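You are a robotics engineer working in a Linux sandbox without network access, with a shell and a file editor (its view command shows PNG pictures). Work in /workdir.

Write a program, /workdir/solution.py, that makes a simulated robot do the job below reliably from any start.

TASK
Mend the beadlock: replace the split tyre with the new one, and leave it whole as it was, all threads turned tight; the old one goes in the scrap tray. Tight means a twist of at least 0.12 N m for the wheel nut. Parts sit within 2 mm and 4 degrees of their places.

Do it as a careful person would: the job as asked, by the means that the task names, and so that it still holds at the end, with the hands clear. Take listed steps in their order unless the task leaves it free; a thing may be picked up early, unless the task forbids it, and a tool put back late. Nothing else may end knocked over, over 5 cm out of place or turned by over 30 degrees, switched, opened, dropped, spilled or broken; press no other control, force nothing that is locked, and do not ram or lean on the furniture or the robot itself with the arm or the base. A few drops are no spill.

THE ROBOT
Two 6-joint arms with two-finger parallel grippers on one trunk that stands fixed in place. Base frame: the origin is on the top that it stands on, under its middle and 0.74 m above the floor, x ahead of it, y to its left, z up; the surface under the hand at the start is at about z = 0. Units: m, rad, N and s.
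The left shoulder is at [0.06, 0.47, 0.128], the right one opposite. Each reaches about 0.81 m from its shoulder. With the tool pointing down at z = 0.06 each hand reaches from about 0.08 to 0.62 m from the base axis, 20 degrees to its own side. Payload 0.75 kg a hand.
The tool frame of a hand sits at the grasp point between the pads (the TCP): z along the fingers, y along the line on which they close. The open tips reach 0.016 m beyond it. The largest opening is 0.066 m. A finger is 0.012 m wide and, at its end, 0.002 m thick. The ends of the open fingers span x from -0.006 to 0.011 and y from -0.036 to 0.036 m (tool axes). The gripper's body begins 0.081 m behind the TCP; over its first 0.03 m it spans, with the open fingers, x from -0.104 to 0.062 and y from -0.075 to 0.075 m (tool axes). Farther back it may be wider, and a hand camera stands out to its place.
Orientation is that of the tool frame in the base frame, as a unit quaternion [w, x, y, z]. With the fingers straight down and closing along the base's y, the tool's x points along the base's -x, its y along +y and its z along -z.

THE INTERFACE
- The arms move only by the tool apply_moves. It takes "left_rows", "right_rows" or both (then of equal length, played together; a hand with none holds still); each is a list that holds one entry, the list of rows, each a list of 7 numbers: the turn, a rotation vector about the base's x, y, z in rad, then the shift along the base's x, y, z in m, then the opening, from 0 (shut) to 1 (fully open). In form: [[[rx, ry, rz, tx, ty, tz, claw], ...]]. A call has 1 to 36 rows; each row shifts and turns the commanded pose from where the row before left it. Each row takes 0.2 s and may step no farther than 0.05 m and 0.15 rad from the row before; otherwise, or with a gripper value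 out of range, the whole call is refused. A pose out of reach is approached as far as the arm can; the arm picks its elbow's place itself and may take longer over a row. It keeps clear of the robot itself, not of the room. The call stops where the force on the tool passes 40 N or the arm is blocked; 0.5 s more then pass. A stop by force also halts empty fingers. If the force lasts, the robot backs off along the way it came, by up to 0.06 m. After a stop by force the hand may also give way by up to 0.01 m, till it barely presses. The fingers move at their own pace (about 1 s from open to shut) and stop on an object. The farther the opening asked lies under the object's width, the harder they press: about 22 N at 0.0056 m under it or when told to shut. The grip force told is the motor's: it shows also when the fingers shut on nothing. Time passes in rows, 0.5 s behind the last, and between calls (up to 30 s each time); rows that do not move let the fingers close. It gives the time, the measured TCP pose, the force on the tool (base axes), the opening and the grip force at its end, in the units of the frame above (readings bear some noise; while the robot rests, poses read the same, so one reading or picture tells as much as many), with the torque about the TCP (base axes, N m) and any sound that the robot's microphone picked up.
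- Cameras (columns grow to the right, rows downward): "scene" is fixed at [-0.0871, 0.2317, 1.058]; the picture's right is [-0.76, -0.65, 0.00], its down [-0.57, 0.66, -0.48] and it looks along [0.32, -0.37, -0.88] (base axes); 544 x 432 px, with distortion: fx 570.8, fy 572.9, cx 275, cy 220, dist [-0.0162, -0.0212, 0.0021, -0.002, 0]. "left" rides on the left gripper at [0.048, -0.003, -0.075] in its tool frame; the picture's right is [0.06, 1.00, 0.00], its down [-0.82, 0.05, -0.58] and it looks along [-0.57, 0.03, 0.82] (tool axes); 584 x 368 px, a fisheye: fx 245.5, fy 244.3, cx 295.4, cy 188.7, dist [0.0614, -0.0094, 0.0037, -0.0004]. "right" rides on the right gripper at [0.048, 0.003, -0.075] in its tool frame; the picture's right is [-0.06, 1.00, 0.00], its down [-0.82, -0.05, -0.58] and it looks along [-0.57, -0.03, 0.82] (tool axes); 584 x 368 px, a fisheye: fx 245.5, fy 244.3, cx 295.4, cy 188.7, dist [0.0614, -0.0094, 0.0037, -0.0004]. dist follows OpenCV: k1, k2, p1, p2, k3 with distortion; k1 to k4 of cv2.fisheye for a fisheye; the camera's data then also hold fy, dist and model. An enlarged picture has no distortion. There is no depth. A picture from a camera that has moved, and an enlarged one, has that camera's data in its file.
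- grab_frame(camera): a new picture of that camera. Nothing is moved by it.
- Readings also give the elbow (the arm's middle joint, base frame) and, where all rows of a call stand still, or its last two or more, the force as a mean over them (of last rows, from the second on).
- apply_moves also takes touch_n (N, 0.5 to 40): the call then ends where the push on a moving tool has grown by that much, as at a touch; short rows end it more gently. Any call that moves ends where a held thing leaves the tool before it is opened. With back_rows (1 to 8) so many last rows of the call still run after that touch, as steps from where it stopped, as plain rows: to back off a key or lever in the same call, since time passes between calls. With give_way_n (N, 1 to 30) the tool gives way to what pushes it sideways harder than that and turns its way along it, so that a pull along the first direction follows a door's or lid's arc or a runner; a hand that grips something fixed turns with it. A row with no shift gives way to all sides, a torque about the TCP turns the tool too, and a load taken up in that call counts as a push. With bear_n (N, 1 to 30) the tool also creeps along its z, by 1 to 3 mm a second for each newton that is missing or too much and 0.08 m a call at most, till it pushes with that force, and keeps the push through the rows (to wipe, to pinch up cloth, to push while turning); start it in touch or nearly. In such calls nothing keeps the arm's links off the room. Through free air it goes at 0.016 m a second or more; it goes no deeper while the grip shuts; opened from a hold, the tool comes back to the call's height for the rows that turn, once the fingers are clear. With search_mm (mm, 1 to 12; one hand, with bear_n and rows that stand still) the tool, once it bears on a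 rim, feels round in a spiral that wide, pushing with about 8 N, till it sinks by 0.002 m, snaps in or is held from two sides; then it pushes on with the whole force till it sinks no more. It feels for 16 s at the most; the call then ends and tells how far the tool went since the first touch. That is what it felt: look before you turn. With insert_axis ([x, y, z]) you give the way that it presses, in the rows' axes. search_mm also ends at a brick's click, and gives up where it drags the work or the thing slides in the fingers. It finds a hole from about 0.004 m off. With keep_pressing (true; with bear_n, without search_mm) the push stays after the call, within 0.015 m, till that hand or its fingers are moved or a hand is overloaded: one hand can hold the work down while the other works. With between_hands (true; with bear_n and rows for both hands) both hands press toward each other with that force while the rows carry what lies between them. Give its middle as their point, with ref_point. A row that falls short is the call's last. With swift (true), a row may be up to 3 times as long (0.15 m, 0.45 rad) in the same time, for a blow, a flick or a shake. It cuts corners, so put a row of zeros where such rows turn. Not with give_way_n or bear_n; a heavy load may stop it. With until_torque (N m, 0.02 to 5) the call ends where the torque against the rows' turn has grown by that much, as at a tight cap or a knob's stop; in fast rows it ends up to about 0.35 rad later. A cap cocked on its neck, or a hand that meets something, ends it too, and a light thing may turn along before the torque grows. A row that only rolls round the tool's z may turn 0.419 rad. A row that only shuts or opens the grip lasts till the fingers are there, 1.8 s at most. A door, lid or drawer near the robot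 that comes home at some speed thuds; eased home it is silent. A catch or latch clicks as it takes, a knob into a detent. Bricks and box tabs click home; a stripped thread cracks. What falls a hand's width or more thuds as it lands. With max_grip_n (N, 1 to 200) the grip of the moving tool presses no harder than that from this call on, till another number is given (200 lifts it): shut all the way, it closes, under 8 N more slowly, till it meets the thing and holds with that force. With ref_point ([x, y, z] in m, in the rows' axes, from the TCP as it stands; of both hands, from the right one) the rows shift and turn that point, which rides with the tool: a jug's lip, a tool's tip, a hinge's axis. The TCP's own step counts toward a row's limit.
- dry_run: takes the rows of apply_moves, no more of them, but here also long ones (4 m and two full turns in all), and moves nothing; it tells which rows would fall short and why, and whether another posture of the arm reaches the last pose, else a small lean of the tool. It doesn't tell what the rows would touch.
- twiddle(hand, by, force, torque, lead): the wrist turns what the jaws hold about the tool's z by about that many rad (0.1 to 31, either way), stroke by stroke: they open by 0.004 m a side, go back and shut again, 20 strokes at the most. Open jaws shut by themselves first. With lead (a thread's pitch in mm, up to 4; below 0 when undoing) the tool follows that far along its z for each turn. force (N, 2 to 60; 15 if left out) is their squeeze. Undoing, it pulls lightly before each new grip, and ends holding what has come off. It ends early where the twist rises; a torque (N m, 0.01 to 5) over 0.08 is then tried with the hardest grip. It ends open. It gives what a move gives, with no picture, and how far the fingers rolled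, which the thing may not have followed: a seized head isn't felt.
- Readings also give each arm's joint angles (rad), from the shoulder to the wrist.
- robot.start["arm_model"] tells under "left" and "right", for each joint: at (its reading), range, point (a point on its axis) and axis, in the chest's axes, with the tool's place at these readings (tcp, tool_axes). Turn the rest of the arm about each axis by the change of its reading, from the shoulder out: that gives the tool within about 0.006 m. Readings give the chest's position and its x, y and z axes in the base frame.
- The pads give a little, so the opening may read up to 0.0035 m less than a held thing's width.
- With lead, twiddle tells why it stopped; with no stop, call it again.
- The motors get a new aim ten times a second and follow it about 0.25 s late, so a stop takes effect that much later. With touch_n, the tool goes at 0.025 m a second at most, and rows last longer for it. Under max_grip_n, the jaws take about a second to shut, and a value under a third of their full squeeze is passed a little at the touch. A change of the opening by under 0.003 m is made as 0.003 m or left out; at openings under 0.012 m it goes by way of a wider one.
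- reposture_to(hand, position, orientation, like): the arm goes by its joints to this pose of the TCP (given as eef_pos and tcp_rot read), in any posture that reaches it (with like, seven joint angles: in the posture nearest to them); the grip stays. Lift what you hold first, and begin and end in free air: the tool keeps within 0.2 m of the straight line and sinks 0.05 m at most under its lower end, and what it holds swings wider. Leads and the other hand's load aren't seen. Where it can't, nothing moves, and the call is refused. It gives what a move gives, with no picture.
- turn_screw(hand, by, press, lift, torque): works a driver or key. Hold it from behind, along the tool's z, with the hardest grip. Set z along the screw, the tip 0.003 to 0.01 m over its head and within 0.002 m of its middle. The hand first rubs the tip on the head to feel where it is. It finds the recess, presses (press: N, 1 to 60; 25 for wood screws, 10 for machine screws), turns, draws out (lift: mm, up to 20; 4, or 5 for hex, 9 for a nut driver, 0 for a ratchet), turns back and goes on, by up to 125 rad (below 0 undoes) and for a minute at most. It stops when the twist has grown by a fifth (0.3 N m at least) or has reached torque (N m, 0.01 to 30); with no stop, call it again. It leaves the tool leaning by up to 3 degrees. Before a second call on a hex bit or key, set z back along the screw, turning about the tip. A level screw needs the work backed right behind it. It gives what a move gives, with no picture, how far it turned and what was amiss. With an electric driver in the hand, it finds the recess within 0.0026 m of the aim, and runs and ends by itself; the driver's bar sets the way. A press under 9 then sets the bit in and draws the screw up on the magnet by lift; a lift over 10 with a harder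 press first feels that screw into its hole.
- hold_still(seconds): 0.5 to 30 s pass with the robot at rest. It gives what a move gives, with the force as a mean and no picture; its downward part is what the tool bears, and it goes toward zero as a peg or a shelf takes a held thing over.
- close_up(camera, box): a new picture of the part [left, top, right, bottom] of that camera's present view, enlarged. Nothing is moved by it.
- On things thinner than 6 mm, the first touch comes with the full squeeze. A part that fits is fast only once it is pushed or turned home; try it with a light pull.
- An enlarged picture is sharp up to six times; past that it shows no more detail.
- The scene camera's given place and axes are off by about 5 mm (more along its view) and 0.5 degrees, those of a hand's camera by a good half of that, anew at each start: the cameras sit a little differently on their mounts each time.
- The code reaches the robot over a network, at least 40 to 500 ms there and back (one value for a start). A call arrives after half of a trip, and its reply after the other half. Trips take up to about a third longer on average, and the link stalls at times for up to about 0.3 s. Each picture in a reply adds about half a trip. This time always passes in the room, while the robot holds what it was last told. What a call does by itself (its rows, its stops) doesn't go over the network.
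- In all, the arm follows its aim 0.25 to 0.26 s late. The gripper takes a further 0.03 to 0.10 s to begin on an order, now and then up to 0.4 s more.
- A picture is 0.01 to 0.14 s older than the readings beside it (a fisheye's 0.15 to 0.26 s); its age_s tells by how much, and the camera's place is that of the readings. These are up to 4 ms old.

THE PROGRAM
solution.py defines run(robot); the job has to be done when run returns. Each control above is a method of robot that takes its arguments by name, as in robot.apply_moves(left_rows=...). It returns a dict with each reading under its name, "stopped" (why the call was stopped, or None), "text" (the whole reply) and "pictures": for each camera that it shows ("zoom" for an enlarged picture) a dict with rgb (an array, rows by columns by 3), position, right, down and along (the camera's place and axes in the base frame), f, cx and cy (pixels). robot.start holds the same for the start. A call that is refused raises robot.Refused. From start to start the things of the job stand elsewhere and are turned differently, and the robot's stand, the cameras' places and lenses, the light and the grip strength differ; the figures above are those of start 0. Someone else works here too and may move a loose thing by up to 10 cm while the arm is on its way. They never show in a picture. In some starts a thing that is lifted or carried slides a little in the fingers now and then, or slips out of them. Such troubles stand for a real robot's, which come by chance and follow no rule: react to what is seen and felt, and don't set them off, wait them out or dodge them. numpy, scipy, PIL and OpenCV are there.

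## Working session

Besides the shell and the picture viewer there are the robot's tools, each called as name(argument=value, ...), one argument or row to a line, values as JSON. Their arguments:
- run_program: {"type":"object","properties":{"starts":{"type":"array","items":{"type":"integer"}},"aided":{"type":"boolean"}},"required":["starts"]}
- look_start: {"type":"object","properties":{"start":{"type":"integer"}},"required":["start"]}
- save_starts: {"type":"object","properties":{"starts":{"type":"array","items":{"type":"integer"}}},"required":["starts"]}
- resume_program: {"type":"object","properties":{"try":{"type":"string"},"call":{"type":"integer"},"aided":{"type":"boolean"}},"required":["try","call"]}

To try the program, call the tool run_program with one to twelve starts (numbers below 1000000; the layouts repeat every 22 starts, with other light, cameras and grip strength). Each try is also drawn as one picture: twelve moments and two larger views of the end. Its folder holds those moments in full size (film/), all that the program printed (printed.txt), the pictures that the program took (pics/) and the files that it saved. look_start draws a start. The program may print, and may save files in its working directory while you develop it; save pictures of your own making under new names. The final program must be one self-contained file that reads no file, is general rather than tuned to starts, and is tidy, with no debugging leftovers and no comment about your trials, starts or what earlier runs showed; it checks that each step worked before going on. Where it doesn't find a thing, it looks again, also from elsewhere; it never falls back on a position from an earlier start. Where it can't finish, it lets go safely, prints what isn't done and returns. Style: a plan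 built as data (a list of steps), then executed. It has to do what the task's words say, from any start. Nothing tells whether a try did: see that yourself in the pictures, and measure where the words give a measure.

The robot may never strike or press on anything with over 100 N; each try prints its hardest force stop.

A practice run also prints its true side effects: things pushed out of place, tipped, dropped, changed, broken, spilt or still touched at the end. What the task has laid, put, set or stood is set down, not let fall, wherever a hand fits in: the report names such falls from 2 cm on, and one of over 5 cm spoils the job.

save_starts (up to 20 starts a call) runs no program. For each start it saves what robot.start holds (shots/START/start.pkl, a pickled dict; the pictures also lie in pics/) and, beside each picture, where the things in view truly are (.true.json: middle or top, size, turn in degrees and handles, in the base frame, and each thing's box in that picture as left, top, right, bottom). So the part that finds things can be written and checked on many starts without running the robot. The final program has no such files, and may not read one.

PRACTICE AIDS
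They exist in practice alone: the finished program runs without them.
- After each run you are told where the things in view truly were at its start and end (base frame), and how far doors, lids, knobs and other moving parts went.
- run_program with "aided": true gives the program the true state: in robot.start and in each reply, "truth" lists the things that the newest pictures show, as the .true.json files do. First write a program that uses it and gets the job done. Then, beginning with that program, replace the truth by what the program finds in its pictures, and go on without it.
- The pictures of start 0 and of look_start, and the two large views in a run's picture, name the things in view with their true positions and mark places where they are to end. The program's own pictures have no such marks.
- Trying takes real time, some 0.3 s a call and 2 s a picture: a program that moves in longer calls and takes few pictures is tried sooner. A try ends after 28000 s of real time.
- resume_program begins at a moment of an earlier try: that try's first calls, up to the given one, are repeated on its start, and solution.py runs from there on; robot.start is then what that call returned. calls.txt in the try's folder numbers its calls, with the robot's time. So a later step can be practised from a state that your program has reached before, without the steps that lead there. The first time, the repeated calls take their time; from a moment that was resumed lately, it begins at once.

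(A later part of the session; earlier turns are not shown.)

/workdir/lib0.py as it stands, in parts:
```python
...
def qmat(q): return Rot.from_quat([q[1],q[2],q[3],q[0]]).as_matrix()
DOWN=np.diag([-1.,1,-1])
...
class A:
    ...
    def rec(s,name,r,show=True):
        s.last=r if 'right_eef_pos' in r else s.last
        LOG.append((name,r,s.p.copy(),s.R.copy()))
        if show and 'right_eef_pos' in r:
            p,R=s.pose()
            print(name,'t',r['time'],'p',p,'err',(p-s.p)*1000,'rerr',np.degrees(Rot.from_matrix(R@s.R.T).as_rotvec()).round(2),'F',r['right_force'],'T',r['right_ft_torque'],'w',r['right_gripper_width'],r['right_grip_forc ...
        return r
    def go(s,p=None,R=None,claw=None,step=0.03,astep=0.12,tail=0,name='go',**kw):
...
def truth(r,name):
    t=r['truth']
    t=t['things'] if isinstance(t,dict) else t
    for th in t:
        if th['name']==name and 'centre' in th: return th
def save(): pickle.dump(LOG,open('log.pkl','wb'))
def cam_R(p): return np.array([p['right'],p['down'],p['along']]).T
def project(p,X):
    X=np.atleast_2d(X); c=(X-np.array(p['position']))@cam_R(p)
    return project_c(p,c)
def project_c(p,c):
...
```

View /workdir/tmp/a.png

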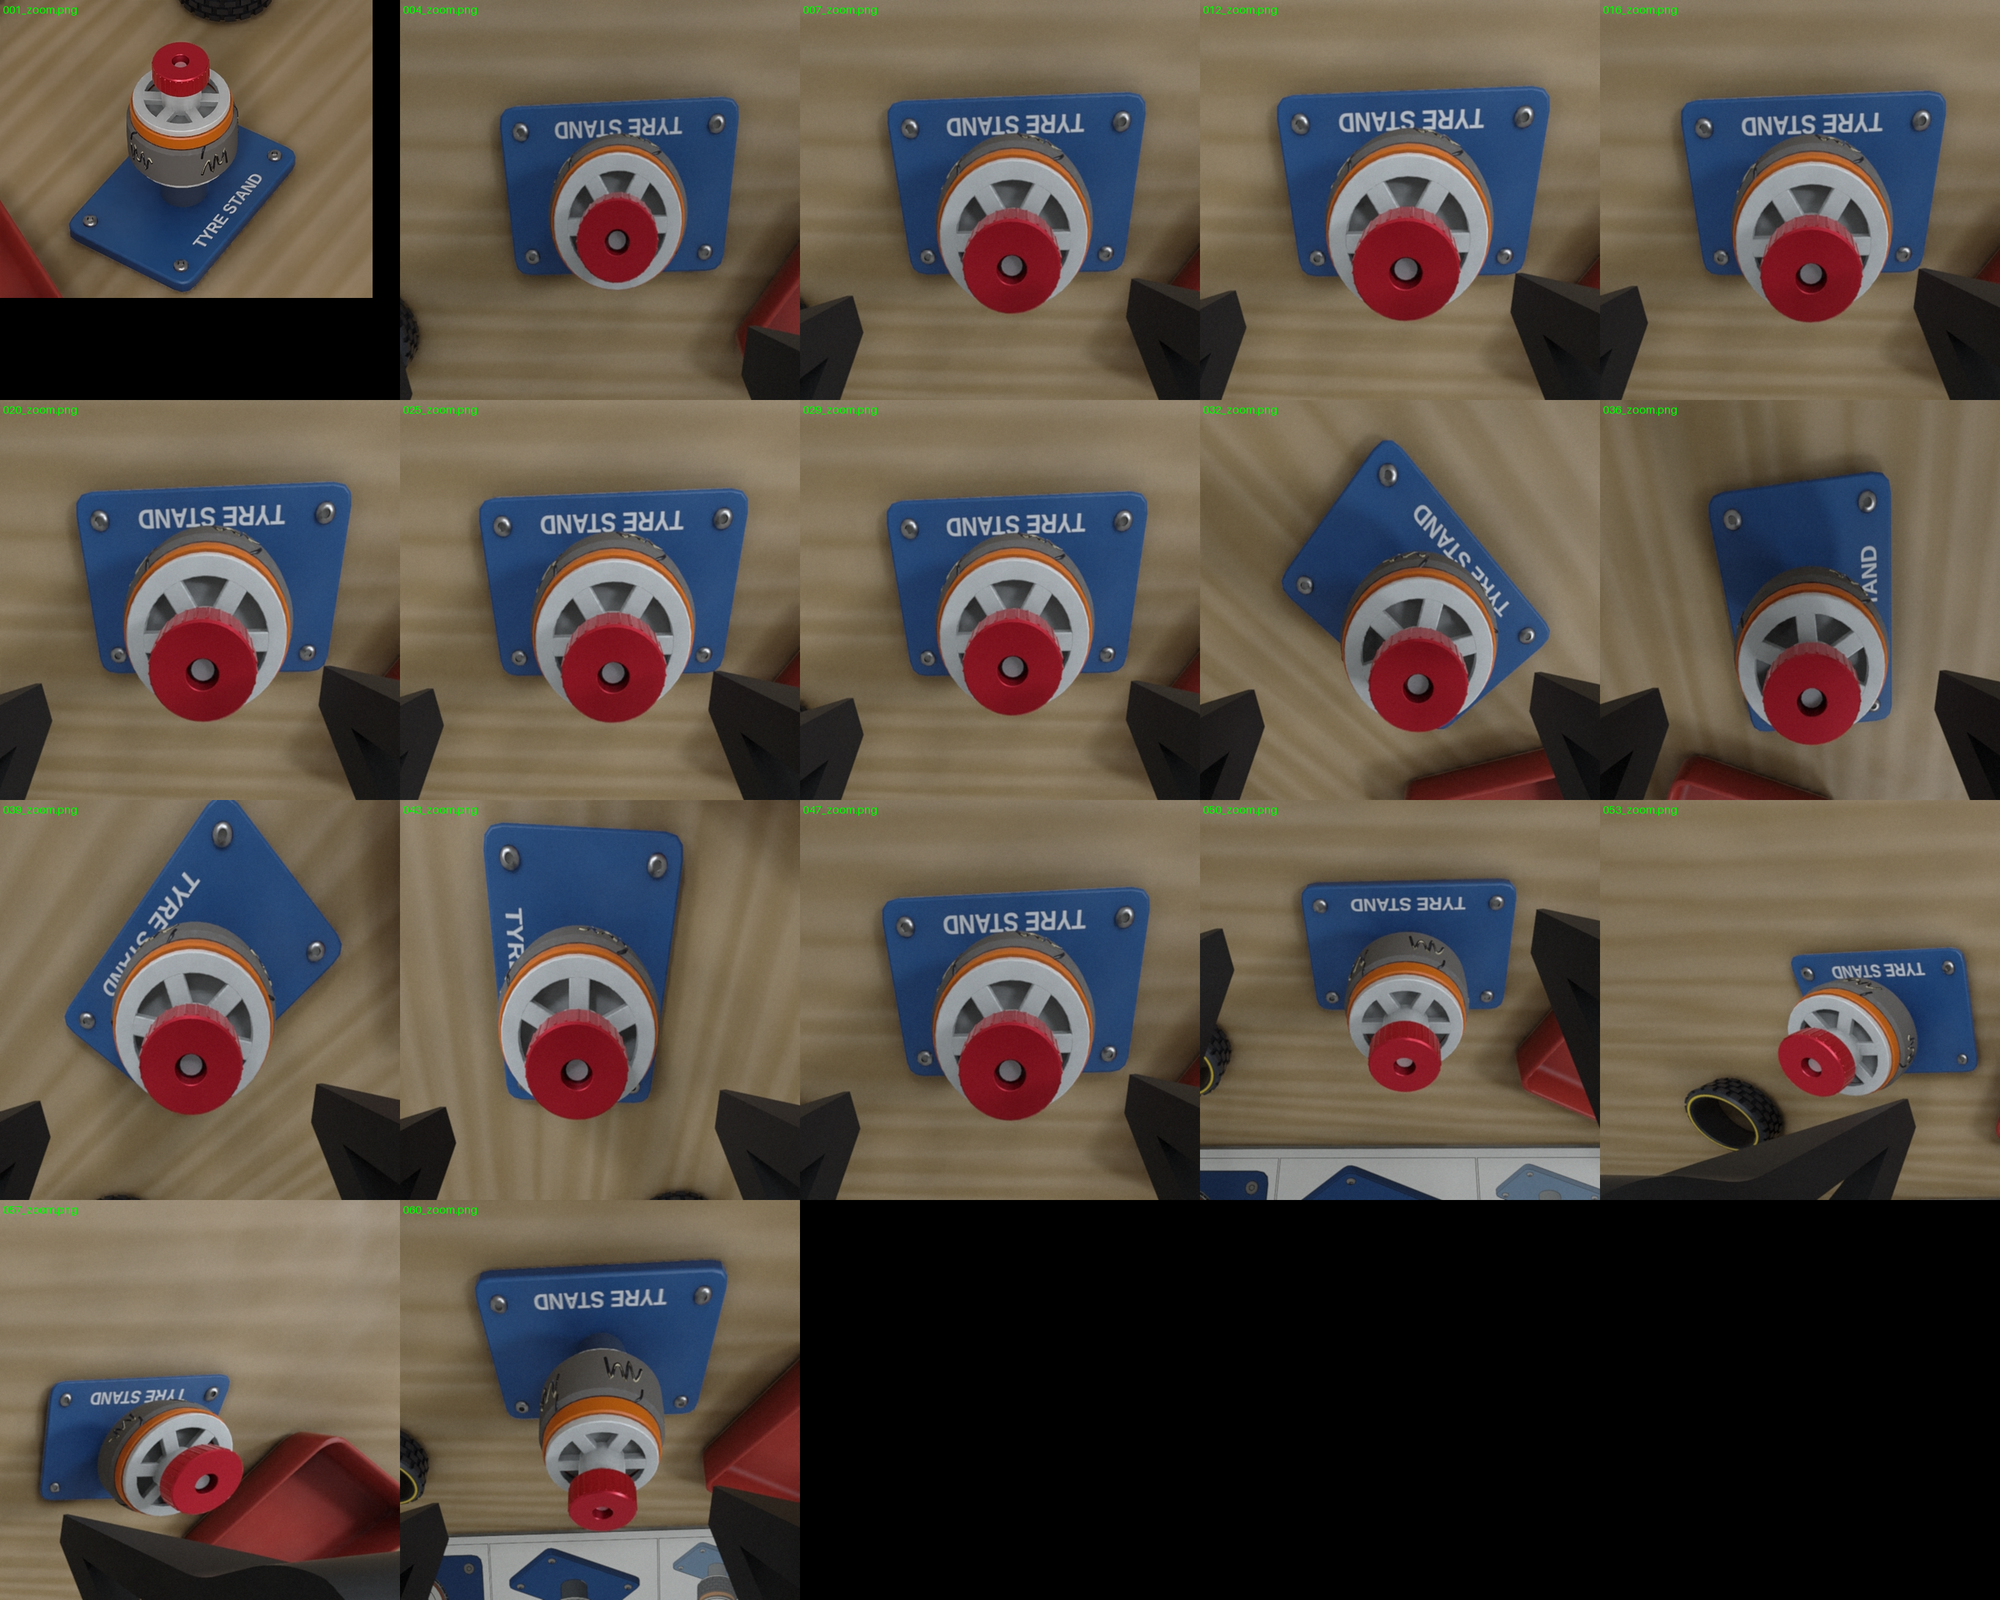

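```bash
cd /workdir; cat > ba0.py <<'EOF'
from lib0 import *
import cv2
def back(p,uv,z):
    d=np.array([(uv[0]-p['cx'])/p['f'],(uv[1]-p['cy'])/p['f'],1])@cam_R(p).T
    o=np.array(p['position']); return o+d*(z-o[2])/d[2]
ims=[]
for s in (0,5,13,20):
    L=pickle.load(open(f'runs/005_start{s}/log.pkl','rb'))
    r=L[0][1]; p=r['pictures']['zoom']; c=np.array(truth(r,'wheel nut')['centre'])
    # rectified top view at z=0.008
    N=700; g=(np.arange(N)-N/2)*0.0002
    X,Y=np.meshgrid(g,g)
    P=np.stack([c[0]-Y.ravel(),c[1]-X.ravel(),np.full(N*N,0.008)],1)
    uv=project(p,P).astype(np.float32).reshape(N,N,2)
    im=cv2.remap(p['rgb'],uv[...,0],uv[...,1],cv2.INTER_LINEAR)
    for k in range(0,N,50):
        im[k,::4]=255; im[::4,k]=255
    ims.append(im)
Image.fromarray(np.vstack([np.hstack(ims[:2]),np.hstack(ims[2:])])).save('tmp/a.png')
EOF
python3 ba0.py
```

```text
(no output)
```

View /workdir/tmp/a.png

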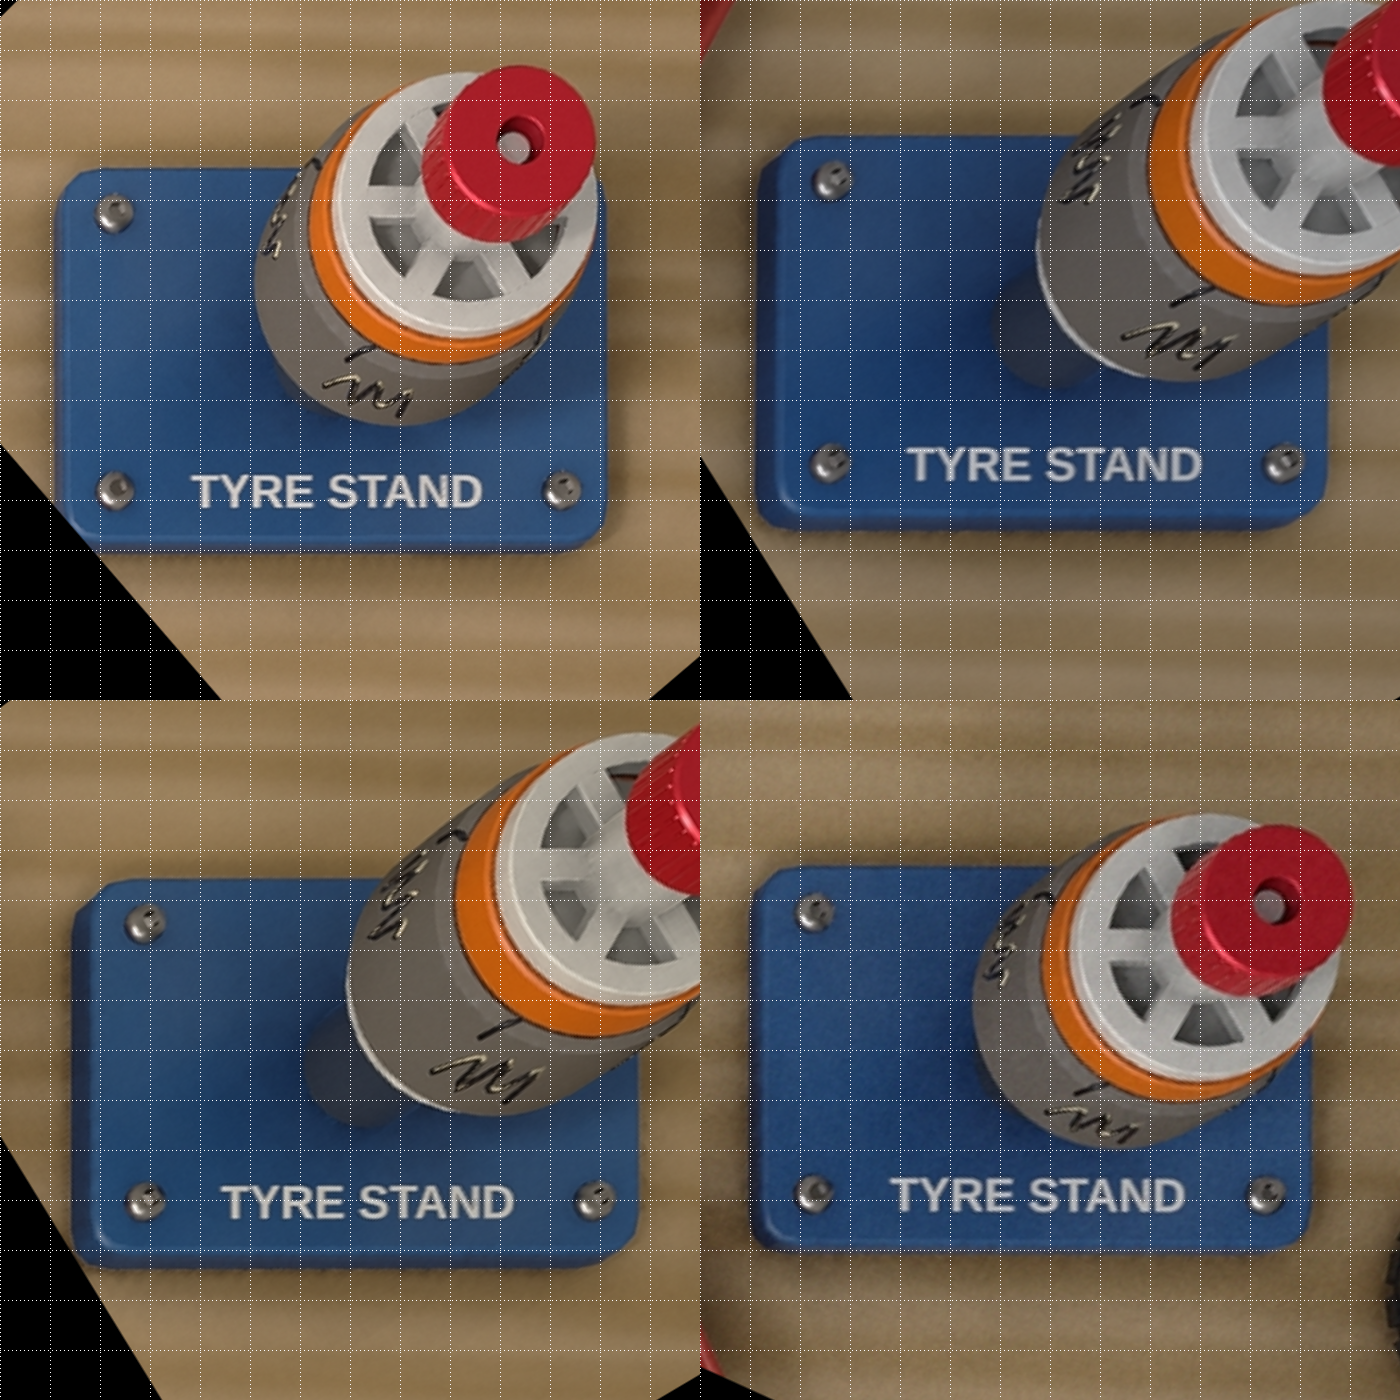

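```bash
cd /workdir; cat > ba1.py <<'EOF'
from lib0 import *
import cv2
from scipy.optimize import least_squares
from scipy import ndimage as ndi
views=[]
for s in (0,5,13,20):
    L=pickle.load(open(f'runs/005_start{s}/log.pkl','rb'))
    c=np.array(truth(L[0][1],'wheel nut')['centre']); c[2]=0
    last=None
    for name,r,cp,cR in L:
        if 'right_eef_pos' in r: last=r
        if 'zoom' in r.get('pictures',{}):
            views.append(dict(s=s,name=name,p=r['pictures']['zoom'],c=c,last=last,cp=cp,cR=cR))
def feats(rgb):
    f=cv2.GaussianBlur(rgb.astype(np.float32),(0,0),0.8)+4
    R,G,B=f[...,0],f[...,1],f[...,2]
    return f,np.log(R/G),np.log(B/G),np.log(f.sum(2)/3)
for v in views:
    f,a,b,l=feats(v['p']['rgb'])
    a0,b0=np.median(a),np.median(b)
    blue=(b-a)-(b0-a0)>0.75
    red=(a-a0>0.7)&(b-b0>0.2)
    n,lab,st,ce=cv2.connectedComponentsWithStats(blue.astype(np.uint8))
    v['f']=f; v['blue']=blue; v['red']=red
    pr=project(v['p'],v['c']+[0,0,0.098])[0]
    n,lab,st,ce=cv2.connectedComponentsWithStats(red.astype(np.uint8))
    k=min([k for k in range(1,n) if st[k,4]>1500],key=lambda k:np.linalg.norm(ce[k]-pr))
    v['nutc']=ce[k]; v['nutm']=lab==k
    # screws: holes in blue
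    holes=ndi.binary_fill_holes(blue)&~blue
    n,lab,st,ce=cv2.connectedComponentsWithStats(holes.astype(np.uint8))
    v['holes']=[(ce[k],st[k,4]) for k in range(1,n) if st[k,4]>120 and st[k,4]/(st[k,2]*st[k,3])>0.68]
    if v['name'] in('scenezoom','lowz'): print(v['s'],v['name'],'wood',a0,b0,np.median(l),'blue',np.median(a[blue])-a0,np.median(b[blue])-b0,'red',np.median(a[v['nutm']])-a0,np.median(b[v['nutm']])-b0,(v['nutc']-pr).round(),len(v['holes']))
pickle.dump(views,open('tmp/views.pkl','wb'))
EOF
python3 ba1.py
```

```text
0 scenezoom wood 0.18930334 -0.29997453 4.805898 blue -0.6412106 0.6780786 red 1.4091759 0.539251 [-5. 10.] 3
0 lowz wood 0.23405361 -0.3296252 4.858693 blue -0.60309577 0.6451461 red 1.525468 0.5426041 [ 11. -10.] 3
5 scenezoom wood 0.15774031 -0.2604477 4.6395597 blue -0.6597294 0.7181914 red 1.4502046 0.5601382 [-10.  -2.] 3
5 lowz wood 0.11517106 -0.21706952 4.6275306 blue -0.6508565 0.6800601 red 1.5907844 0.59664965 [ 14. -34.] 6
13 scenezoom wood 0.18718055 -0.33397883 4.662015 blue -0.6389917 0.70207727 red 1.4166496 0.53369623 [11.  3.] 3
13 lowz wood 0.17804347 -0.29853204 4.521287 blue -0.6437306 0.68374896 red 1.5797335 0.57228124 [-20. -32.] 3
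20 scenezoom wood 0.17212738 -0.29221535 4.672808 blue -0.6742043 0.7262606 red 1.495721 0.58055705 [-5.  6.] 3
20 lowz wood 0.17302084 -0.26948798 4.59605 blue -0.64544183 0.694041 red 1.5426888 0.5716852 [-12.  15.] 4
```

```bash
cd /workdir; cat > ba2.py <<'EOF'
from lib0 import *
import cv2
from scipy.optimize import least_squares
from scipy import ndimage as ndi
from scipy.sparse import lil_matrix
views=pickle.load(open('tmp/views.pkl','rb'))
G=dict(ha=0.038,hb=0.055,px=-0.003,pz=0.008,sa=0.028,sb=0.045,sx=-0.003,sz=0.009,nr=0.0135,fr=0.024,fz=0.077,rr=0.026,rz=0.066)
NZ=0.1015
keys=list(G)
def model(g,cam):
    # returns points, outward normals(3D), kind
    P=[];T=[];K=[];O=[]
    for ax,sg in((0,1),(0,-1),(1,1),(1,-1)):
        n=np.zeros(3); n[ax]=sg
        h=(g['ha'],g['hb']); L=(0.030,0.047)[1-ax]
        for t in np.linspace(-L,L,30):
            q=np.array([g['px'],0,0.]); q[ax]+=sg*h[ax]; q[1-ax]+=t
            q[2]=0 if (cam-q)@n>0.004 else g['pz']
            P.append(q);O.append(n);K.append(0)
    for a in np.linspace(0,2*np.pi,60,endpoint=False):
        n=np.array([np.cos(a),np.sin(a),0])
        q=n*g['nr']+[0,0,NZ]
        P.append(q);O.append(n);K.append(1 if (cam-q)@n<-0.002 else -1)
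        q=n*0.014+[0,0,NZ-0.0145]
        P.append(q);O.append(n);K.append(-1)
        q=n*g['rr']+[0,0,g['rz']]
        P.append(q);O.append(n);K.append(2 if (cam-q)@n>0.005 else -1)
        q=n*g['fr']+[0,0,g['fz']]
        P.append(q);O.append(n);K.append(3 if (cam-q)@n<-0.005 else -1)
    return np.array(P),np.array(O),np.array(K)
def screws(g): return np.array([[g['sx']+a*g['sa'],b*g['sb'],g['sz']] for a in(1,-1) for b in(1,-1)])
def proj(v,x,P):
    R=v['R0']@Rot.from_rotvec(x[:3]).as_matrix(); o=v['o0']+x[3:]
    return project_c(v['p'],(P-o)@R)
for v in views:
    v['R0']=cam_R(v['p']); v['o0']=np.array(v['p']['position'])-v['c']; v['x']=np.zeros(6)
    f=v['f']; S=f.sum(2)
    v['ch']=[(f[...,2]-f[...,0])/S,(f[...,0]-f[...,1])/S,(f[...,0]-f[...,2])/S,np.log(f.min(2))*0.2]
    # init: nut centre + nearest holes
    def res(x): return np.r_[proj(v,x,np.array([[0,0,0.098]]))[0]-v['nutc'],x[:3]*30,x[3:]*300]
    x=least_squares(res,np.zeros(6)).x
    for it in range(2):
        S=screws(G); uv=proj(v,x,S); m=[]
        for k in range(4):
            if v['holes']:
                d=[np.linalg.norm(h[0]-uv[k]) for h in v['holes']]
                if min(d)<(40,15)[it]: m.append((k,v['holes'][int(np.argmin(d))][0]))
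        def res(x): return np.r_[(proj(v,x,np.array([[0,0,0.098]]))[0]-v['nutc'])*0.3,x[:3]*20,x[3:]*200,np.ravel([proj(v,x,S[[k]])[0]-q for k,q in m])]
        x=least_squares(res,x,loss='soft_l1').x
    v['x']=x; v['m']=m
def measure(v,g,rng):
    x=v['x']; cam=v['o0']+x[3:]
    P,O,K=model(g,cam); T=np.cross([0,0,1],O)
    uv=proj(v,x,P); t=proj(v,x,P+T*1e-4)-uv; o=proj(v,x,P+O*1e-4)-uv
    n=np.stack([t[:,1],-t[:,0]],1); n/=np.linalg.norm(n,axis=1)[:,None]; n*=np.sign((n*o).sum(1))[:,None]
    s=np.arange(-rng-3,rng+3.01,0.5)
    idx=[];tg=[]
    for i in np.where(K>=0)[0]:
        q=uv[i]+s[:,None]*n[i]
        if q.min()<1 or q[:,0].max()>v['f'].shape[1]-2 or q[:,1].max()>v['f'].shape[0]-2: continue
        pr=ndi.map_coordinates(v['ch'][K[i]],[q[:,1],q[:,0]],order=1)
        d=pr[:-8]-pr[8:]; j=np.argmax(d)
        if j==0 or j==len(d)-1 or d[j]<(0.2,0.2,0.15,0.05)[K[i]]: continue
        if K[i]==0 and pr[min(j+12,len(pr)-1)]>-0.08: continue
        dj=0.5*(d[j-1]-d[j+1])/(d[j-1]-2*d[j]+d[j+1]+1e-12)
        idx.append(i); tg.append(uv[i]+(s[j+4]+0.5*dj)*n[i])
    v['idx']=np.array(idx); v['tg']=np.array(tg); v['n']=n[idx]; v['cam']=cam; v['K']=K[idx]
def vres(v,x,g):
    P,O,K=model(g,v['cam'])
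    r=((proj(v,x,P[v['idx']])-v['tg'])*v['n']).sum(1)
    S=screws(g)
    r2=np.ravel([(proj(v,x,S[[k]])[0]-q)*2 for k,q in v['m']])
    return np.r_[r,r2,(x[:3]/0.009 if v['name']=='scenezoom' else x[:3]*0),(x[3:]/0.006 if v['name']=='scenezoom' else x[3:]*0)]
def gn(free,iters=3):
    for it in range(iters):
        Hg=np.zeros((len(keys),)*2); bg=np.zeros(len(keys)); st=[]
        for v in views:
            r=vres(v,v['x'],G); w=1/(1+(r/0.8)**2)
            J=np.array([(vres(v,v['x']+np.eye(6)[k]*1e-6,G)-r)/1e-6 for k in range(6)]).T
            A=J.T@(J*w[:,None]); b=J.T@(w*r)
            if free:
                Jg=np.array([(vres(v,v['x'],{**G,k:G[k]+1e-6})-r)/1e-6 for k in keys]).T
                B=J.T@(Jg*w[:,None]); Hg+=Jg.T@(Jg*w[:,None])-B.T@np.linalg.solve(A,B); bg+=Jg.T@(w*r)-B.T@np.linalg.solve(A,b)
            else: B=np.zeros((6,len(keys)))
            st.append((A,b,B)); v['rms']=np.median(abs(r))
        dg=np.zeros(len(keys))
        if free:
            for k,val in (('hb',0.055),):
                i=keys.index(k); Hg[i,i]+=1e12; bg[i]+=1e12*(G[k]-val)
            dg=-np.linalg.solve(Hg+np.eye(len(keys))*1e4,bg)
            for k,d in zip(keys,dg): G[k]+=d
        for v,(A,b,B) in zip(views,st): v['x']=v['x']-np.linalg.solve(A,b+B@dg)
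for rng,free in((12,False),(8,True),(5,True),(4,True)):
    for v in views: measure(v,G,rng)
    gn(free,2)
    print({k:round(x*1000,2) for k,x in G.items()},np.median([v['rms'] for v in views]))
ims=[]
for v in views:
    R=v['R0']@Rot.from_rotvec(v['x'][:3]).as_matrix()
    dR=Rot.from_matrix(R@v['R0'].T)
    s=''
    if v['last'] is not None:
        tcp=np.array(v['last']['right_eef_pos'])-v['c']
        true=v['o0']+v['x'][3:]+dR.apply(tcp-v['o0']); s=((true-tcp)*1000).round(1)
    print(v['s'],v['name'],len(v['idx']),len(v['m']),'%.2f'%v['rms'],np.degrees(dR.as_rotvec()).round(2),(v['x'][3:]*1000).round(1),s)
    im=v['p']['rgb'].copy(); P,O,K=model(G,v['cam'])
    for q in proj(v,v['x'],np.r_[P[K>=0],screws(G)]): cv2.circle(im,tuple(np.round(q).astype(int)),1,(0,255,0),-1)
    if v['s']==0 and v['name'] in('lowz','tiltz','scenezoom'): ims.append(cv2.resize(im,(584,584)))
Image.fromarray(np.hstack(ims)).save('tmp/a.png')
pickle.dump(views,open('tmp/views2.pkl','wb'))
EOF
time python3 ba2.py
```

```text
{'ha': 38.0, 'hb': 55.0, 'px': -3.0, 'pz': 8.0, 'sa': 28.0, 'sb': 45.0, 'sx': -3.0, 'sz': 9.0, 'nr': 13.5, 'fr': 24.0, 'fz': 77.0, 'rr': 26.0, 'rz': 66.0} 0.7588940127357939
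{'ha': np.float64(37.94), 'hb': np.float64(55.0), 'px': np.float64(-0.08), 'pz': np.float64(6.99), 'sa': np.float64(28.2), 'sb': np.float64(45.26), 'sx': np.float64(0.01), 'sz': np.float64(7.91), 'nr': np.float64(13.84), 'fr': np.float64(24.49), 'fz': np.float64(76.87), 'rr': np.float64(25.99), 'rz': np.float64(65.04)} 0.1604705442865073
{'ha': np.float64(37.92), 'hb': np.float64(55.0), 'px': np.float64(0.01), 'pz': np.float64(7.25), 'sa': np.float64(28.24), 'sb': np.float64(45.33), 'sx': np.float64(0.09), 'sz': np.float64(7.99), 'nr': np.float64(13.91), 'fr': np.float64(24.55), 'fz': np.float64(76.92), 'rr': np.float64(26.0), 'rz': np.float64(65.03)} 0.1372813464147289
{'ha': np.float64(37.92), 'hb': np.float64(55.0), 'px': np.float64(0.01), 'pz': np.float64(7.3), 'sa': np.float64(28.25), 'sb': np.float64(45.35), 'sx': np.float64(0.1), 'sz': np.float64(7.99), 'nr': np.float64(13.92), 'fr': np.float64(24.56), 'fz': np.float64(76.94), 'rr': np.float64(26.0), 'rz': np.float64(65.03)} 0.1395200426158679
0 scenezoom 178 3 0.11 [ 0.02 -0.29 -0.13] [-10.5   3.6  13.4] 
0 highz 193 4 0.13 [-1.03 -1.86 -5.24] [-0.1  4.7 -2.5] [ 1.7 -1.  -0.8]
0 lowz 174 3 0.10 [-0.93 -1.75 -4.87] [-0.7  3.6 -2.7] [ 1.2 -1.8 -1.1]
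0 backz 170 3 0.09 [-1.05 -1.89 -4.75] [-0.7  3.5 -2.6] [ 1.3 -1.9 -0.9]
0 backz 170 3 0.13 [-0.92 -1.7  -4.8 ] [-0.4  3.4 -2.6] [ 1.3 -1.9 -1.1]
0 backz 170 3 0.13 [-1.04 -1.88 -4.78] [-0.5  3.3 -2.4] [ 1.4 -2.1 -0.7]
0 backz 171 4 0.13 [-0.92 -1.72 -4.82] [-0.4  3.5 -2.6] [ 1.3 -1.9 -1. ]
0 backz 172 3 0.11 [-0.91 -1.72 -4.83] [-0.5  3.6 -2.6] [ 1.3 -1.7 -1.1]
0 yawz 180 3 0.16 [-0.86 -1.81 -4.88] [-1.8  3.  -1.7] [ 3.2 -1.4 -1. ]
0 yawz 160 2 0.13 [-1.12 -1.71 -4.82] [-2.   2.4 -0.5] [ 4.2  0.2 -1.2]
0 yawz 162 3 0.11 [-1.01 -2.   -4.78] [ 0.3  3.2 -2.9] [-0.4 -0.7 -1.1]
0 yawz 163 2 0.15 [-1.07 -1.98 -4.79] [ 0.7  2.2 -2.2] [-1.   0.8 -1.3]
0 yawz 170 3 0.10 [-0.97 -1.78 -4.81] [-0.1  3.5 -2.7] [ 1.7 -1.9 -1.1]
0 sidez 176 4 0.21 [-0.79 -1.91 -4.82] [-0.6  3.5 -2.7] [ 1.3 -1.7 -1. ]
0 sidez 166 3 0.18 [-0.61 -2.09 -5.18] [-1.8  5.1 -2.4] [ 0.3 -0.  -0.6]
0 sidez 157 3 0.24 [-1.43 -1.84 -4.85] [-1.   3.3 -1.6] [ 1.  -2.6  0.1]
0 tiltz 177 4 0.25 [ 2.27 -1.71 -3.52] [-1.1  4.1 -0.5] [-0.2  0.8  1.7]
5 scenezoom 171 3 0.09 [0.12 0.3  0.11] [-4.5  2.1  8.8] 
5 highz 193 4 0.15 [-2.32 -0.82  1.02] [5.  0.1 1.6] [ 6.2 -2.1  2.5]
5 lowz 179 4 0.11 [-2.35 -0.75  1.49] [4.5 0.6 2.4] [ 5.5 -1.2  3.1]
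5 backz 176 4 0.18 [-2.31 -0.78  1.67] [5.2 0.5 0.9] [ 6.4 -1.2  1.7]
5 backz 175 4 0.11 [-2.32 -0.73  1.55] [4.  0.4 1. ] [ 5.1 -1.4  1.8]
5 backz 174 3 0.15 [-2.32 -0.77  1.59] [4.9 1.4 0.4] [ 6.1 -0.3  1.3]
5 backz 176 4 0.13 [-2.33 -0.7   1.5 ] [ 4.5 -0.5  1.1] [ 5.5 -2.3  1.9]
5 backz 177 4 0.15 [-2.34 -0.75  1.48] [4.6 0.5 1.6] [ 5.7 -1.3  2.4]
5 yawz 177 3 0.20 [-2.09 -0.82  1.33] [3.5 1.  2.6] [ 3.9 -0.9  2. ]
5 yawz 163 2 0.21 [-2.06 -0.49  1.43] [2.7 1.1 3.3] [ 2.2 -1.5  1.7]
5 yawz 164 3 0.13 [-2.56 -0.73  1.67] [ 4.8 -0.5 -0.3] [ 6.9 -2.8  1.8]
5 yawz 166 2 0.21 [-2.62 -0.5   1.52] [ 4.6 -1.5 -0.6] [ 6.6 -4.8  1.7]
5 yawz 176 4 0.14 [-2.33 -0.77  1.44] [4.5 0.6 1.3] [ 5.6 -1.3  2.1]
5 sidez 174 4 0.21 [-2.16 -1.06  1.28] [6.6 0.5 1.4] [ 8.1 -1.2  2.5]
5 sidez 158 3 0.19 [-2.08 -1.28  1.31] [3.2 0.2 1.3] [ 5.  -1.4  2.5]
5 sidez 146 3 0.35 [-2.62 -0.5   1.32] [3.5 2.1 2.5] [ 4.2 -0.2  3.1]
5 tiltz 175 4 0.22 [-1.75 -1.79  0.51] [6.3 1.  3.4] [7.7 0.5 6. ]
13 scenezoom 171 3 0.12 [ 0.27 -0.21  0.08] [-9.   8.8 14.6] 
13 highz 192 4 0.12 [-1.47 -2.72 -2.36] [ 3.2  7.  -4.8] [ 6.5  3.1 -2.3]
13 lowz 172 3 0.11 [-1.33 -2.56 -1.59] [ 2.9  7.2 -4.3] [ 6.   4.1 -2. ]
13 backz 173 3 0.11 [-1.4  -2.67 -1.48] [ 2.9  7.3 -4.9] [ 6.3  4.2 -2.5]
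13 backz 173 3 0.12 [-1.34 -2.5  -1.56] [ 2.7  6.9 -4.5] [ 5.8  3.8 -2.3]
13 backz 170 3 0.10 [-1.38 -2.63 -1.5 ] [ 2.6  7.  -4.5] [ 5.9  4.  -2.2]
13 backz 173 3 0.11 [-1.35 -2.57 -1.56] [ 2.9  6.7 -4.5] [ 6.1  3.6 -2.2]
13 backz 173 3 0.10 [-1.34 -2.59 -1.59] [ 2.6  7.2 -4.4] [ 5.8  4.1 -2. ]
13 yawz 176 3 0.16 [-1.3  -2.65 -1.6 ] [-0.4  8.7 -3.3] [ 3.9  6.  -2.3]
13 yawz 162 2 0.17 [-1.48 -2.52 -1.6 ] [-3.1  8.5 -2. ] [ 1.5  6.4 -2.9]
13 yawz 160 3 0.11 [-1.45 -2.77 -1.55] [ 3.1  3.9 -4.5] [ 5.6  1.2 -2. ]
13 yawz 165 2 0.18 [-1.48 -2.74 -1.56] [ 1.9  1.4 -3.4] [ 4.1 -0.5 -2.1]
13 yawz 173 3 0.10 [-1.4  -2.67 -1.63] [ 2.8  7.  -4.6] [ 6.1  3.8 -2.1]
13 sidez 174 4 0.18 [-0.87 -2.74 -1.66] [ 3.   6.9 -3.8] [ 6.4  4.4 -1.4]
13 sidez 162 3 0.20 [-0.68 -3.   -2.09] [ 0.9  8.2 -3.3] [ 4.6  5.6 -0.8]
13 sidez 158 3 0.26 [-2.16 -2.5  -1.74] [ 2.6  5.7 -4. ] [ 5.7  1.4 -1.8]
13 tiltz 178 4 0.25 [ 1.45 -2.41 -0.62] [3.8 9.6 2.2] [5.5 9.8 5.5]
20 scenezoom 171 3 0.14 [0.05 0.07 0.09] [-0.3 -1.4  5.4] 
20 highz 193 4 0.13 [ 0.76 -0.33  0.  ] [-3.9  1.4  0.2] [-3.5  2.4  0.4]
20 lowz 172 4 0.12 [ 0.79 -0.28 -0.05] [-4.   1.1  0.5] [-3.7  2.1  0.7]
20 backz 171 3 0.09 [ 0.76 -0.31 -0.03] [-4.1  1.1  0.1] [-3.6  2.   0.3]
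20 backz 172 4 0.16 [ 0.77 -0.22 -0.04] [-3.9  1.   0.5] [-3.7  2.   0.6]
20 backz 174 3 0.11 [ 0.77 -0.28 -0.05] [-4.1  1.1  0.3] [-3.7  2.1  0.5]
20 backz 173 4 0.13 [ 0.78 -0.31 -0.03] [-3.8  1.   0.2] [-3.4  2.   0.4]
20 backz 174 4 0.12 [ 0.76 -0.3  -0.05] [-3.9  1.1  0.2] [-3.6  2.   0.5]
20 yawz 178 3 0.19 [ 0.75 -0.71 -0.08] [-3.9  0.2 -0.6] [-2.9  1.1  0.3]
20 yawz 159 2 0.17 [ 0.83 -0.8  -0.08] [-2.6  0.4 -0.5] [-1.4  1.5  0.3]
20 yawz 165 3 0.17 [ 0.94 -0.31 -0.  ] [-4.3  1.9  0.7] [-3.9  3.2  0.3]
20 yawz 164 2 0.17 [ 1.16 -0.33 -0.02] [-3.6  2.6  1.3] [-3.2  4.1  0.3]
20 yawz 172 4 0.13 [ 0.77 -0.26 -0.05] [-3.9  1.1  0.4] [-3.5  2.   0.6]
20 sidez 176 4 0.19 [0.86 0.09 0.  ] [-5.1  1.5  0.8] [-5.2  2.6  0.6]
20 sidez 163 3 0.18 [ 0.98 -0.25  0.07] [-4.8  1.6  1. ] [-4.5  2.9  1.2]
20 sidez 158 3 0.18 [ 0.5  -0.77 -0.1 ] [-4.2  0.7  0.9] [-3.2  1.2  1.5]
20 tiltz 183 4 0.23 [0.61 0.63 0.54] [-7.4  0.7 -0.2] [-7.8  1.9 -1.1]
real	0m14.919s
user	0m13.592s
sys	0m1.501s
```

View /workdir/tmp/a.png

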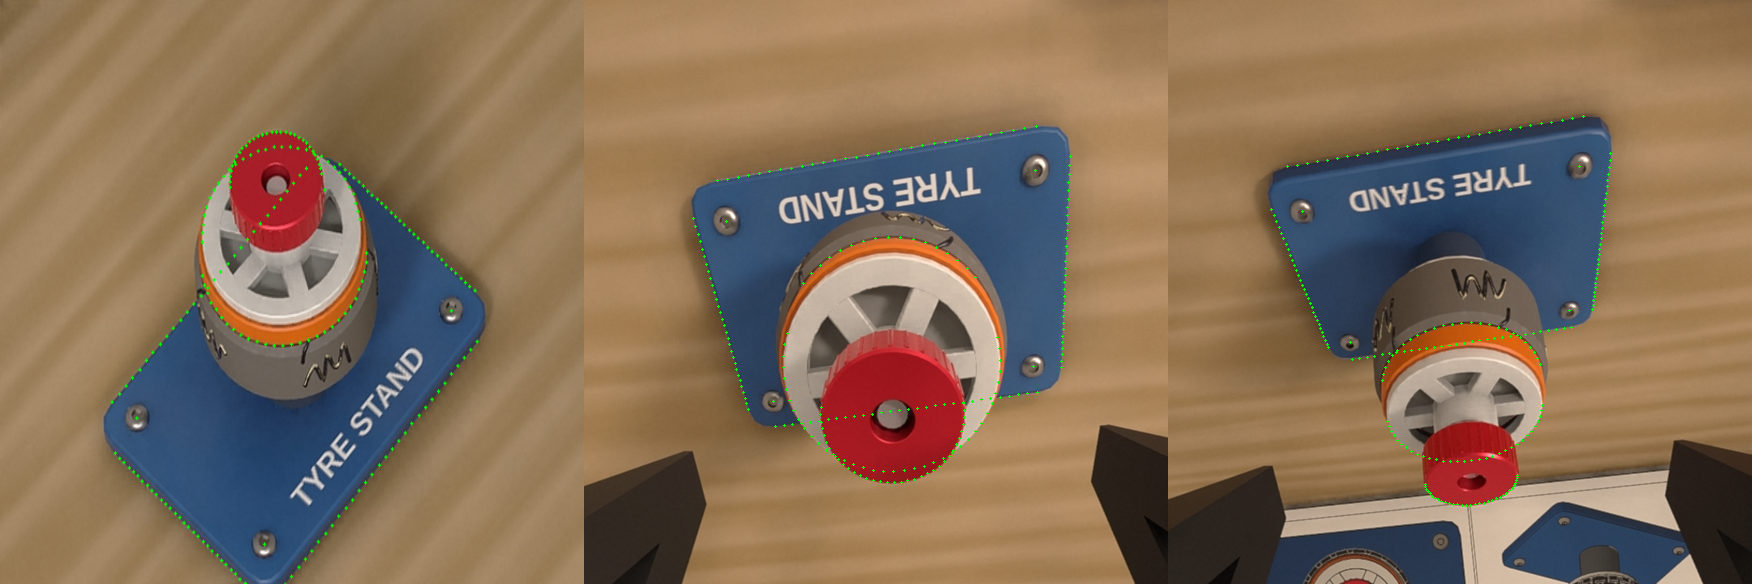

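```bash
cd /workdir; cat >> lib0.py <<'EOF'
JI=[0,1,3,4,5,6]
class Kin:
    def __init__(s,start):
        m=start['arm_model']['right']; o=np.array(start['chest position'])
        s.q0=np.array(m['at'])[JI]; s.pt=np.array(m['point'])[JI]+o; s.ax=np.array(m['axis'])[JI]
        s.ax/=np.linalg.norm(s.ax,axis=1)[:,None]
        s.p0=np.array(m['tcp'])+o; s.R0=Rot.from_matrix(np.array(m['tool_axes']).T).as_matrix()
    def fk(s,q):
        R=np.eye(3); t=np.zeros(3); ax=[];pt=[]
        for a,c,d in zip(s.ax,s.pt,q-s.q0):
            ax.append(R@a); pt.append(R@c+t)
            r=Rot.from_rotvec(a*d).as_matrix(); t=t+R@(c-r@c); R=R@r
        p=R@s.p0+t; ax=np.array(ax)
        return p,R@s.R0,np.vstack([np.cross(ax,p-np.array(pt)).T,ax.T])
    def ik(s,p,R,q):
        q=np.array(q,float)
        for i in range(20):
            a,b,J=s.fk(q); e=np.r_[p-a,Rot.from_matrix(R@b.T).as_rotvec()]
            q=q+np.linalg.solve(J,e)
            if abs(e).max()<1e-7: break
        return q
def joints(r): return np.array(r['right_joint angles'])[JI]
EOF
cat > an1.py <<'EOF'
from lib0 import *
for s in (0,5):
    L=pickle.load(open(f'runs/005_start{s}/log.pkl','rb')); st=pickle.load(open(f'shots/{s}/start.pkl','rb')); K=Kin(st)
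    qp=joints(st)
    for name,r,cp,cR in L:
        if 'right_eef_pos' not in r: continue
        q=joints(r); p,R,J=K.fk(q); pm=np.array(r['right_eef_pos']); Rm=qmat(r['right_tcp_rot'])
        qc=K.ik(cp,cR,q)
        print('fk',((p-pm)*1000).round(1),'dq',((q-qp)*1000).round().astype(int),'e',((qc-q)*1000).round().astype(int),'tau',(J.T@np.r_[r['right_force'],r['right_ft_torque']]).round(2))
        qp=q
EOF
python3 an1.py
```

```text
fk [ 0.4 -0.   0.7] dq [ 196  349  -34    0 -316  194] e [  2  18 -24   1   0   6] tau [-0.55  1.32  4.22 -0.21  2.79 -0.01]
fk [-0.  -0.3  0. ] dq [   0   35  201    0 -251    0] e [ 2 10  5  1 -6  6] tau [ 0.09 -1.81 -1.87  0.13 -0.3   0.03]
fk [ 0.1  0.  -0.3] dq [-33  42 -38   0   5 -30] e [  1  13 -24   1  12   2] tau [0.22 0.78 3.69 0.19 2.38 0.07]
fk [-0.   0.4 -0.1] dq [ 31  -5  45   0 -14  30] e [  4 -27  -2   1   3   6] tau [-0.44 -0.34 -3.89 -0.22 -2.5  -0.04]
fk [0.  0.1 0. ] dq [ 37 -46  65   0 -21  36] e [  2 -24  -5   1   5   5] tau [ 0.14 -0.56 -4.13  0.09 -2.53 -0.05]
fk [ 0.  -0.   0.5] dq [-30   0 -37   0   9 -26] e [ -3  19 -30   1  15  -4] tau [-0.11  1.15  3.96  0.07  2.11  0.07]
fk [ 0.2  0.3 -0.1] dq [ 24  51 -73   0  22  21] e [  3  18 -32   1  18   5] tau [ 0.12  1.39  4.21  0.12  2.3  -0.01]
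fk [-0.  -0.5 -0.3] dq [-24  -7  49   0 -10 -19] e [ -3 -25  -6   1   3  -6] tau [ 0.25 -0.28 -3.89  0.18 -2.54  0.01]
fk [ 0.2  0.3 -0.1] dq [-31 -49  69   0 -25 -33] e [ -5 -24  -6   1   7  -6] tau [-0.2  -0.42 -3.84 -0.04 -2.37 -0.  ]
fk [ 0.1  0.3 -0.4] dq [ 26   7 -45   0  11  22] e [  2  17 -30   1  17   5] tau [ 0.11  0.89  3.65  0.06  2.03 -0.01]
fk [-0.4  0.3  0.2] dq [  2   0 -52   0  61   2] e [  0   4 -27   1  18   3] tau [ 0.45  1.47  3.5   0.23  1.68 -0.02]
fk [-0.2  0.2 -0.2] dq [  0   4  28   0 -49   0] e [ 0 13 -6  1  5  3] tau [-0.03 -1.44 -1.48  0.04 -0.2   0.01]
fk [-0.   0.2  0.2] dq [   0    0    7    7   -5 -792] e [  0  13 -13  -7  11  -5] tau [-0.08 -0.61  0.57 -0.06  0.67 -0.01]
fk [ 0.3 -0.2 -0.2] dq [  -6    7   -2    7   16 -709] e [  6   6 -11 -14  -6   4] tau [ 0.01  0.95  3.79  0.04  2.1  -0.  ]
fk [0.1 0.  0.2] dq [  12    0    3  -26   -7 2311] e [ -6   6 -14  13   1  -8] tau [-0.4   0.53  2.01 -0.1   1.15  0.  ]
fk [-0.2  0.1  0.1] dq [  2   1  -5  -4  12 700] e [ -8   4  -9  17 -12  -8] tau [-0.45  1.06  3.93 -0.15  2.31 -0.02]
fk [ 0.2 -0.   0.2] dq [   -5     2     2    13   -16 -1498] e [ -3   3 -11   4   5  -9] tau [ 0.58 -0.78 -1.44  0.2  -0.59 -0.  ]
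fk [0.4 0.2 0.2] dq [ 152 -157  143    1   26  149] e [  1 -19  -9   3  13  -2] tau [-0.19 -0.47 -3.72 -0.13 -2.56 -0.03]
fk [-0.5  0.2  0.6] dq [ -19  422 -660    0  224  -18] e [ -5  24 -49   3  24  -9] tau [0.62 1.84 4.42 0.28 2.99 0.04]
fk [-0.5 -0.2  0.2] dq [-316 -485  739    0 -234 -318] e [ -6 -19  -9   3   7  -8] tau [ 0.12 -0.08 -3.3   0.01 -2.02  0.01]
fk [0.1 0.1 0.3] dq [ 551  -66  151 -522 -244  760] e [-3 16 -3  0 -7 -6] tau [ 0.16 -0.92 -0.7  -0.04  0.08  0.02]
fk [ 0.4 -0.2 -0.2] dq [ 543  248   26   -2 -266  542] e [  0   7  -7   3 -13   1] tau [-0.35  1.02  3.05 -0.2   1.7  -0.01]
fk [ 0.  -0.4 -0. ] dq [   2   47  203    0 -267    0] e [ -2  10   6   3 -12   1] tau [-0.05 -1.22 -1.51  0.08 -0.05  0.05]
fk [-0.1  0.1  0.3] dq [-45  33 -21   0  -5 -43] e [ -5  14 -16   3  -1  -4] tau [-0.08  0.82  3.41  0.03  1.61  0.07]
fk [ 0.4 -0.1 -0.2] dq [36 -7 28  0 -2 36] e [  7 -16  -1   3  -5   8] tau [-0.16 -0.35 -3.23 -0.07 -1.7  -0.05]
fk [-0.1 -0.   0.5] dq [ 58 -33  35  -1  -3  58] e [  1 -17   3   4  -7   2] tau [-0.23 -0.42 -3.09 -0.18 -1.52 -0.03]
fk [0.3 0.2 0.5] dq [-46   3 -20   0  -2 -44] e [ -5  14 -16   4   0  -6] tau [0.04 0.87 3.27 0.14 1.56 0.06]
fk [-0.1  0.2  0.3] dq [ 27  53 -57   0   4  27] e [  1  13 -21   4   5   0] tau [-0.08  0.71  2.96 -0.03  1.34 -0.03]
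fk [-0.   0.1  0.2] dq [-28 -18  40   0  -2 -27] e [ -4 -21   1   4  -2  -6] tau [ 0.01 -0.55 -3.55  0.09 -1.79  0.03]
fk [ 0.5 -0.   0. ] dq [-39 -54  59   0  -7 -38] e [ -2 -18   0   4  -2  -4] tau [-0.26 -0.17 -2.82 -0.09 -1.48  0.04]
fk [-0.1  0.   0.1] dq [ 32  21 -35   0  -2  30] e [  3  12 -23   4   7   2] tau [-0.06  0.76  2.84  0.02  1.3   0.03]
fk [ 0.1 -0.4 -0.2] dq [  3   2 -50   0  65   3] e [  0  -9 -21   4   9  -1] tau [ 0.08  1.45  2.    0.08  0.23 -0.02]
fk [0.3 0.1 0.2] dq [  0   2  24   0 -53   0] e [ 0  8  3  4 -5 -1] tau [-0.02 -1.19 -1.53  0.03 -0.08  0.01]
fk [ 0.2 -0.   0.1] dq [   0    0    9    6   -8 -797] e [ 0  8 -6 -3  3 -4] tau [ 0.04 -0.92 -0.87 -0.    0.16  0.03]
fk [0.3 0.  0. ] dq [  -3    3    0    7    3 -704] e [  3   5  -6 -10   0   0] tau [ 0.06 -0.4  -0.43  0.    0.06  0.01]
fk [-0.   0.1  0.2] dq [   8    0    0  -19    7 2309] e [-5  5 -6 10 -8 -9] tau [-0.23  0.58  2.49 -0.07  1.08 -0.01]
fk [-0.4 -0.4 -0.2] dq [  4   5  -3  -3   9 700] e [ -9   0  -3  13 -17  -9] tau [-0.28  0.28  1.97 -0.06  1.19  0.03]
fk [-0.4 -0.2 -0. ] dq [   -5     0     3     9   -19 -1497] e [ -4   0  -6   4   3 -12] tau [ 0.32 -0.93 -2.37  0.14 -0.8  -0.  ]
fk [-0.1 -0.1 -0.2] dq [ 223 -136   47    0   94  220] e [  1 -14   4   4   1  -4] tau [-0.19 -0.19 -3.13 -0.13 -2.18 -0.  ]
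fk [-0.4  0.1 -0.9] dq [ -84  379 -455    0   71  -88] e [ -5   8 -22   4  11  -6] tau [0.14 1.2  3.63 0.11 1.81 0.02]
fk [ 0.2  0.  -0.4] dq [-370 -504  576    1  -68 -370] e [  0 -14   0   3   8  -1] tau [ 0.17 -0.33 -2.66  0.06 -1.63 -0.  ]
fk [ 0.   0.2 -0.1] dq [ 749   69   48 -527 -115  938] e [  5  12 -15  -3   1   1] tau [-0.81  0.48  2.81  0.43  1.17  0.02]
```

```bash
cd /workdir; sed -i 's/if show and .right_eef_pos. in r:/if VERB and show and "right_eef_pos" in r:/; s/^LOG=\[\]/LOG=[]; VERB=False/' lib0.py
cat > exp.py <<'EOF'
def run(robot):
    a=A(robot); K=Kin(robot.start)
    c=np.array(truth(robot.start,'wheel nut')['centre'])
    P=np.array([c[0],c[1],0.17])
    a.go(P,DOWN)
    q0=K.ik(P,DOWN,joints(a.last))
    def J(d,name,**kw):
        p,R,_=K.fk(q0+np.array(d)*0.001*np.array([0.6,1,-1,1,1,1])); a.go(p,R,name=name,**kw)
    J(-45,'pre')
    for d in range(-40,46,5): J(d,'up')
    for i in range(6): a.rec('hold',robot.hold_still(seconds=2))
    for d in range(40,-46,-5): J(d,'dn')
    for i in range(6): J(-45,'zero')
    for i in range(2):
        J(45,'fast'); J(-45,'fast')
    for i in range(2):
        J(45,'slow',step=0.004); J(-45,'slow',step=0.004)
    J(0,'mid')
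    for i in range(4): a.rec('hold',robot.hold_still(seconds=8))
    save()
EOF
cat lib0.py exp.py > solution.py
```

```text
(no output)
```

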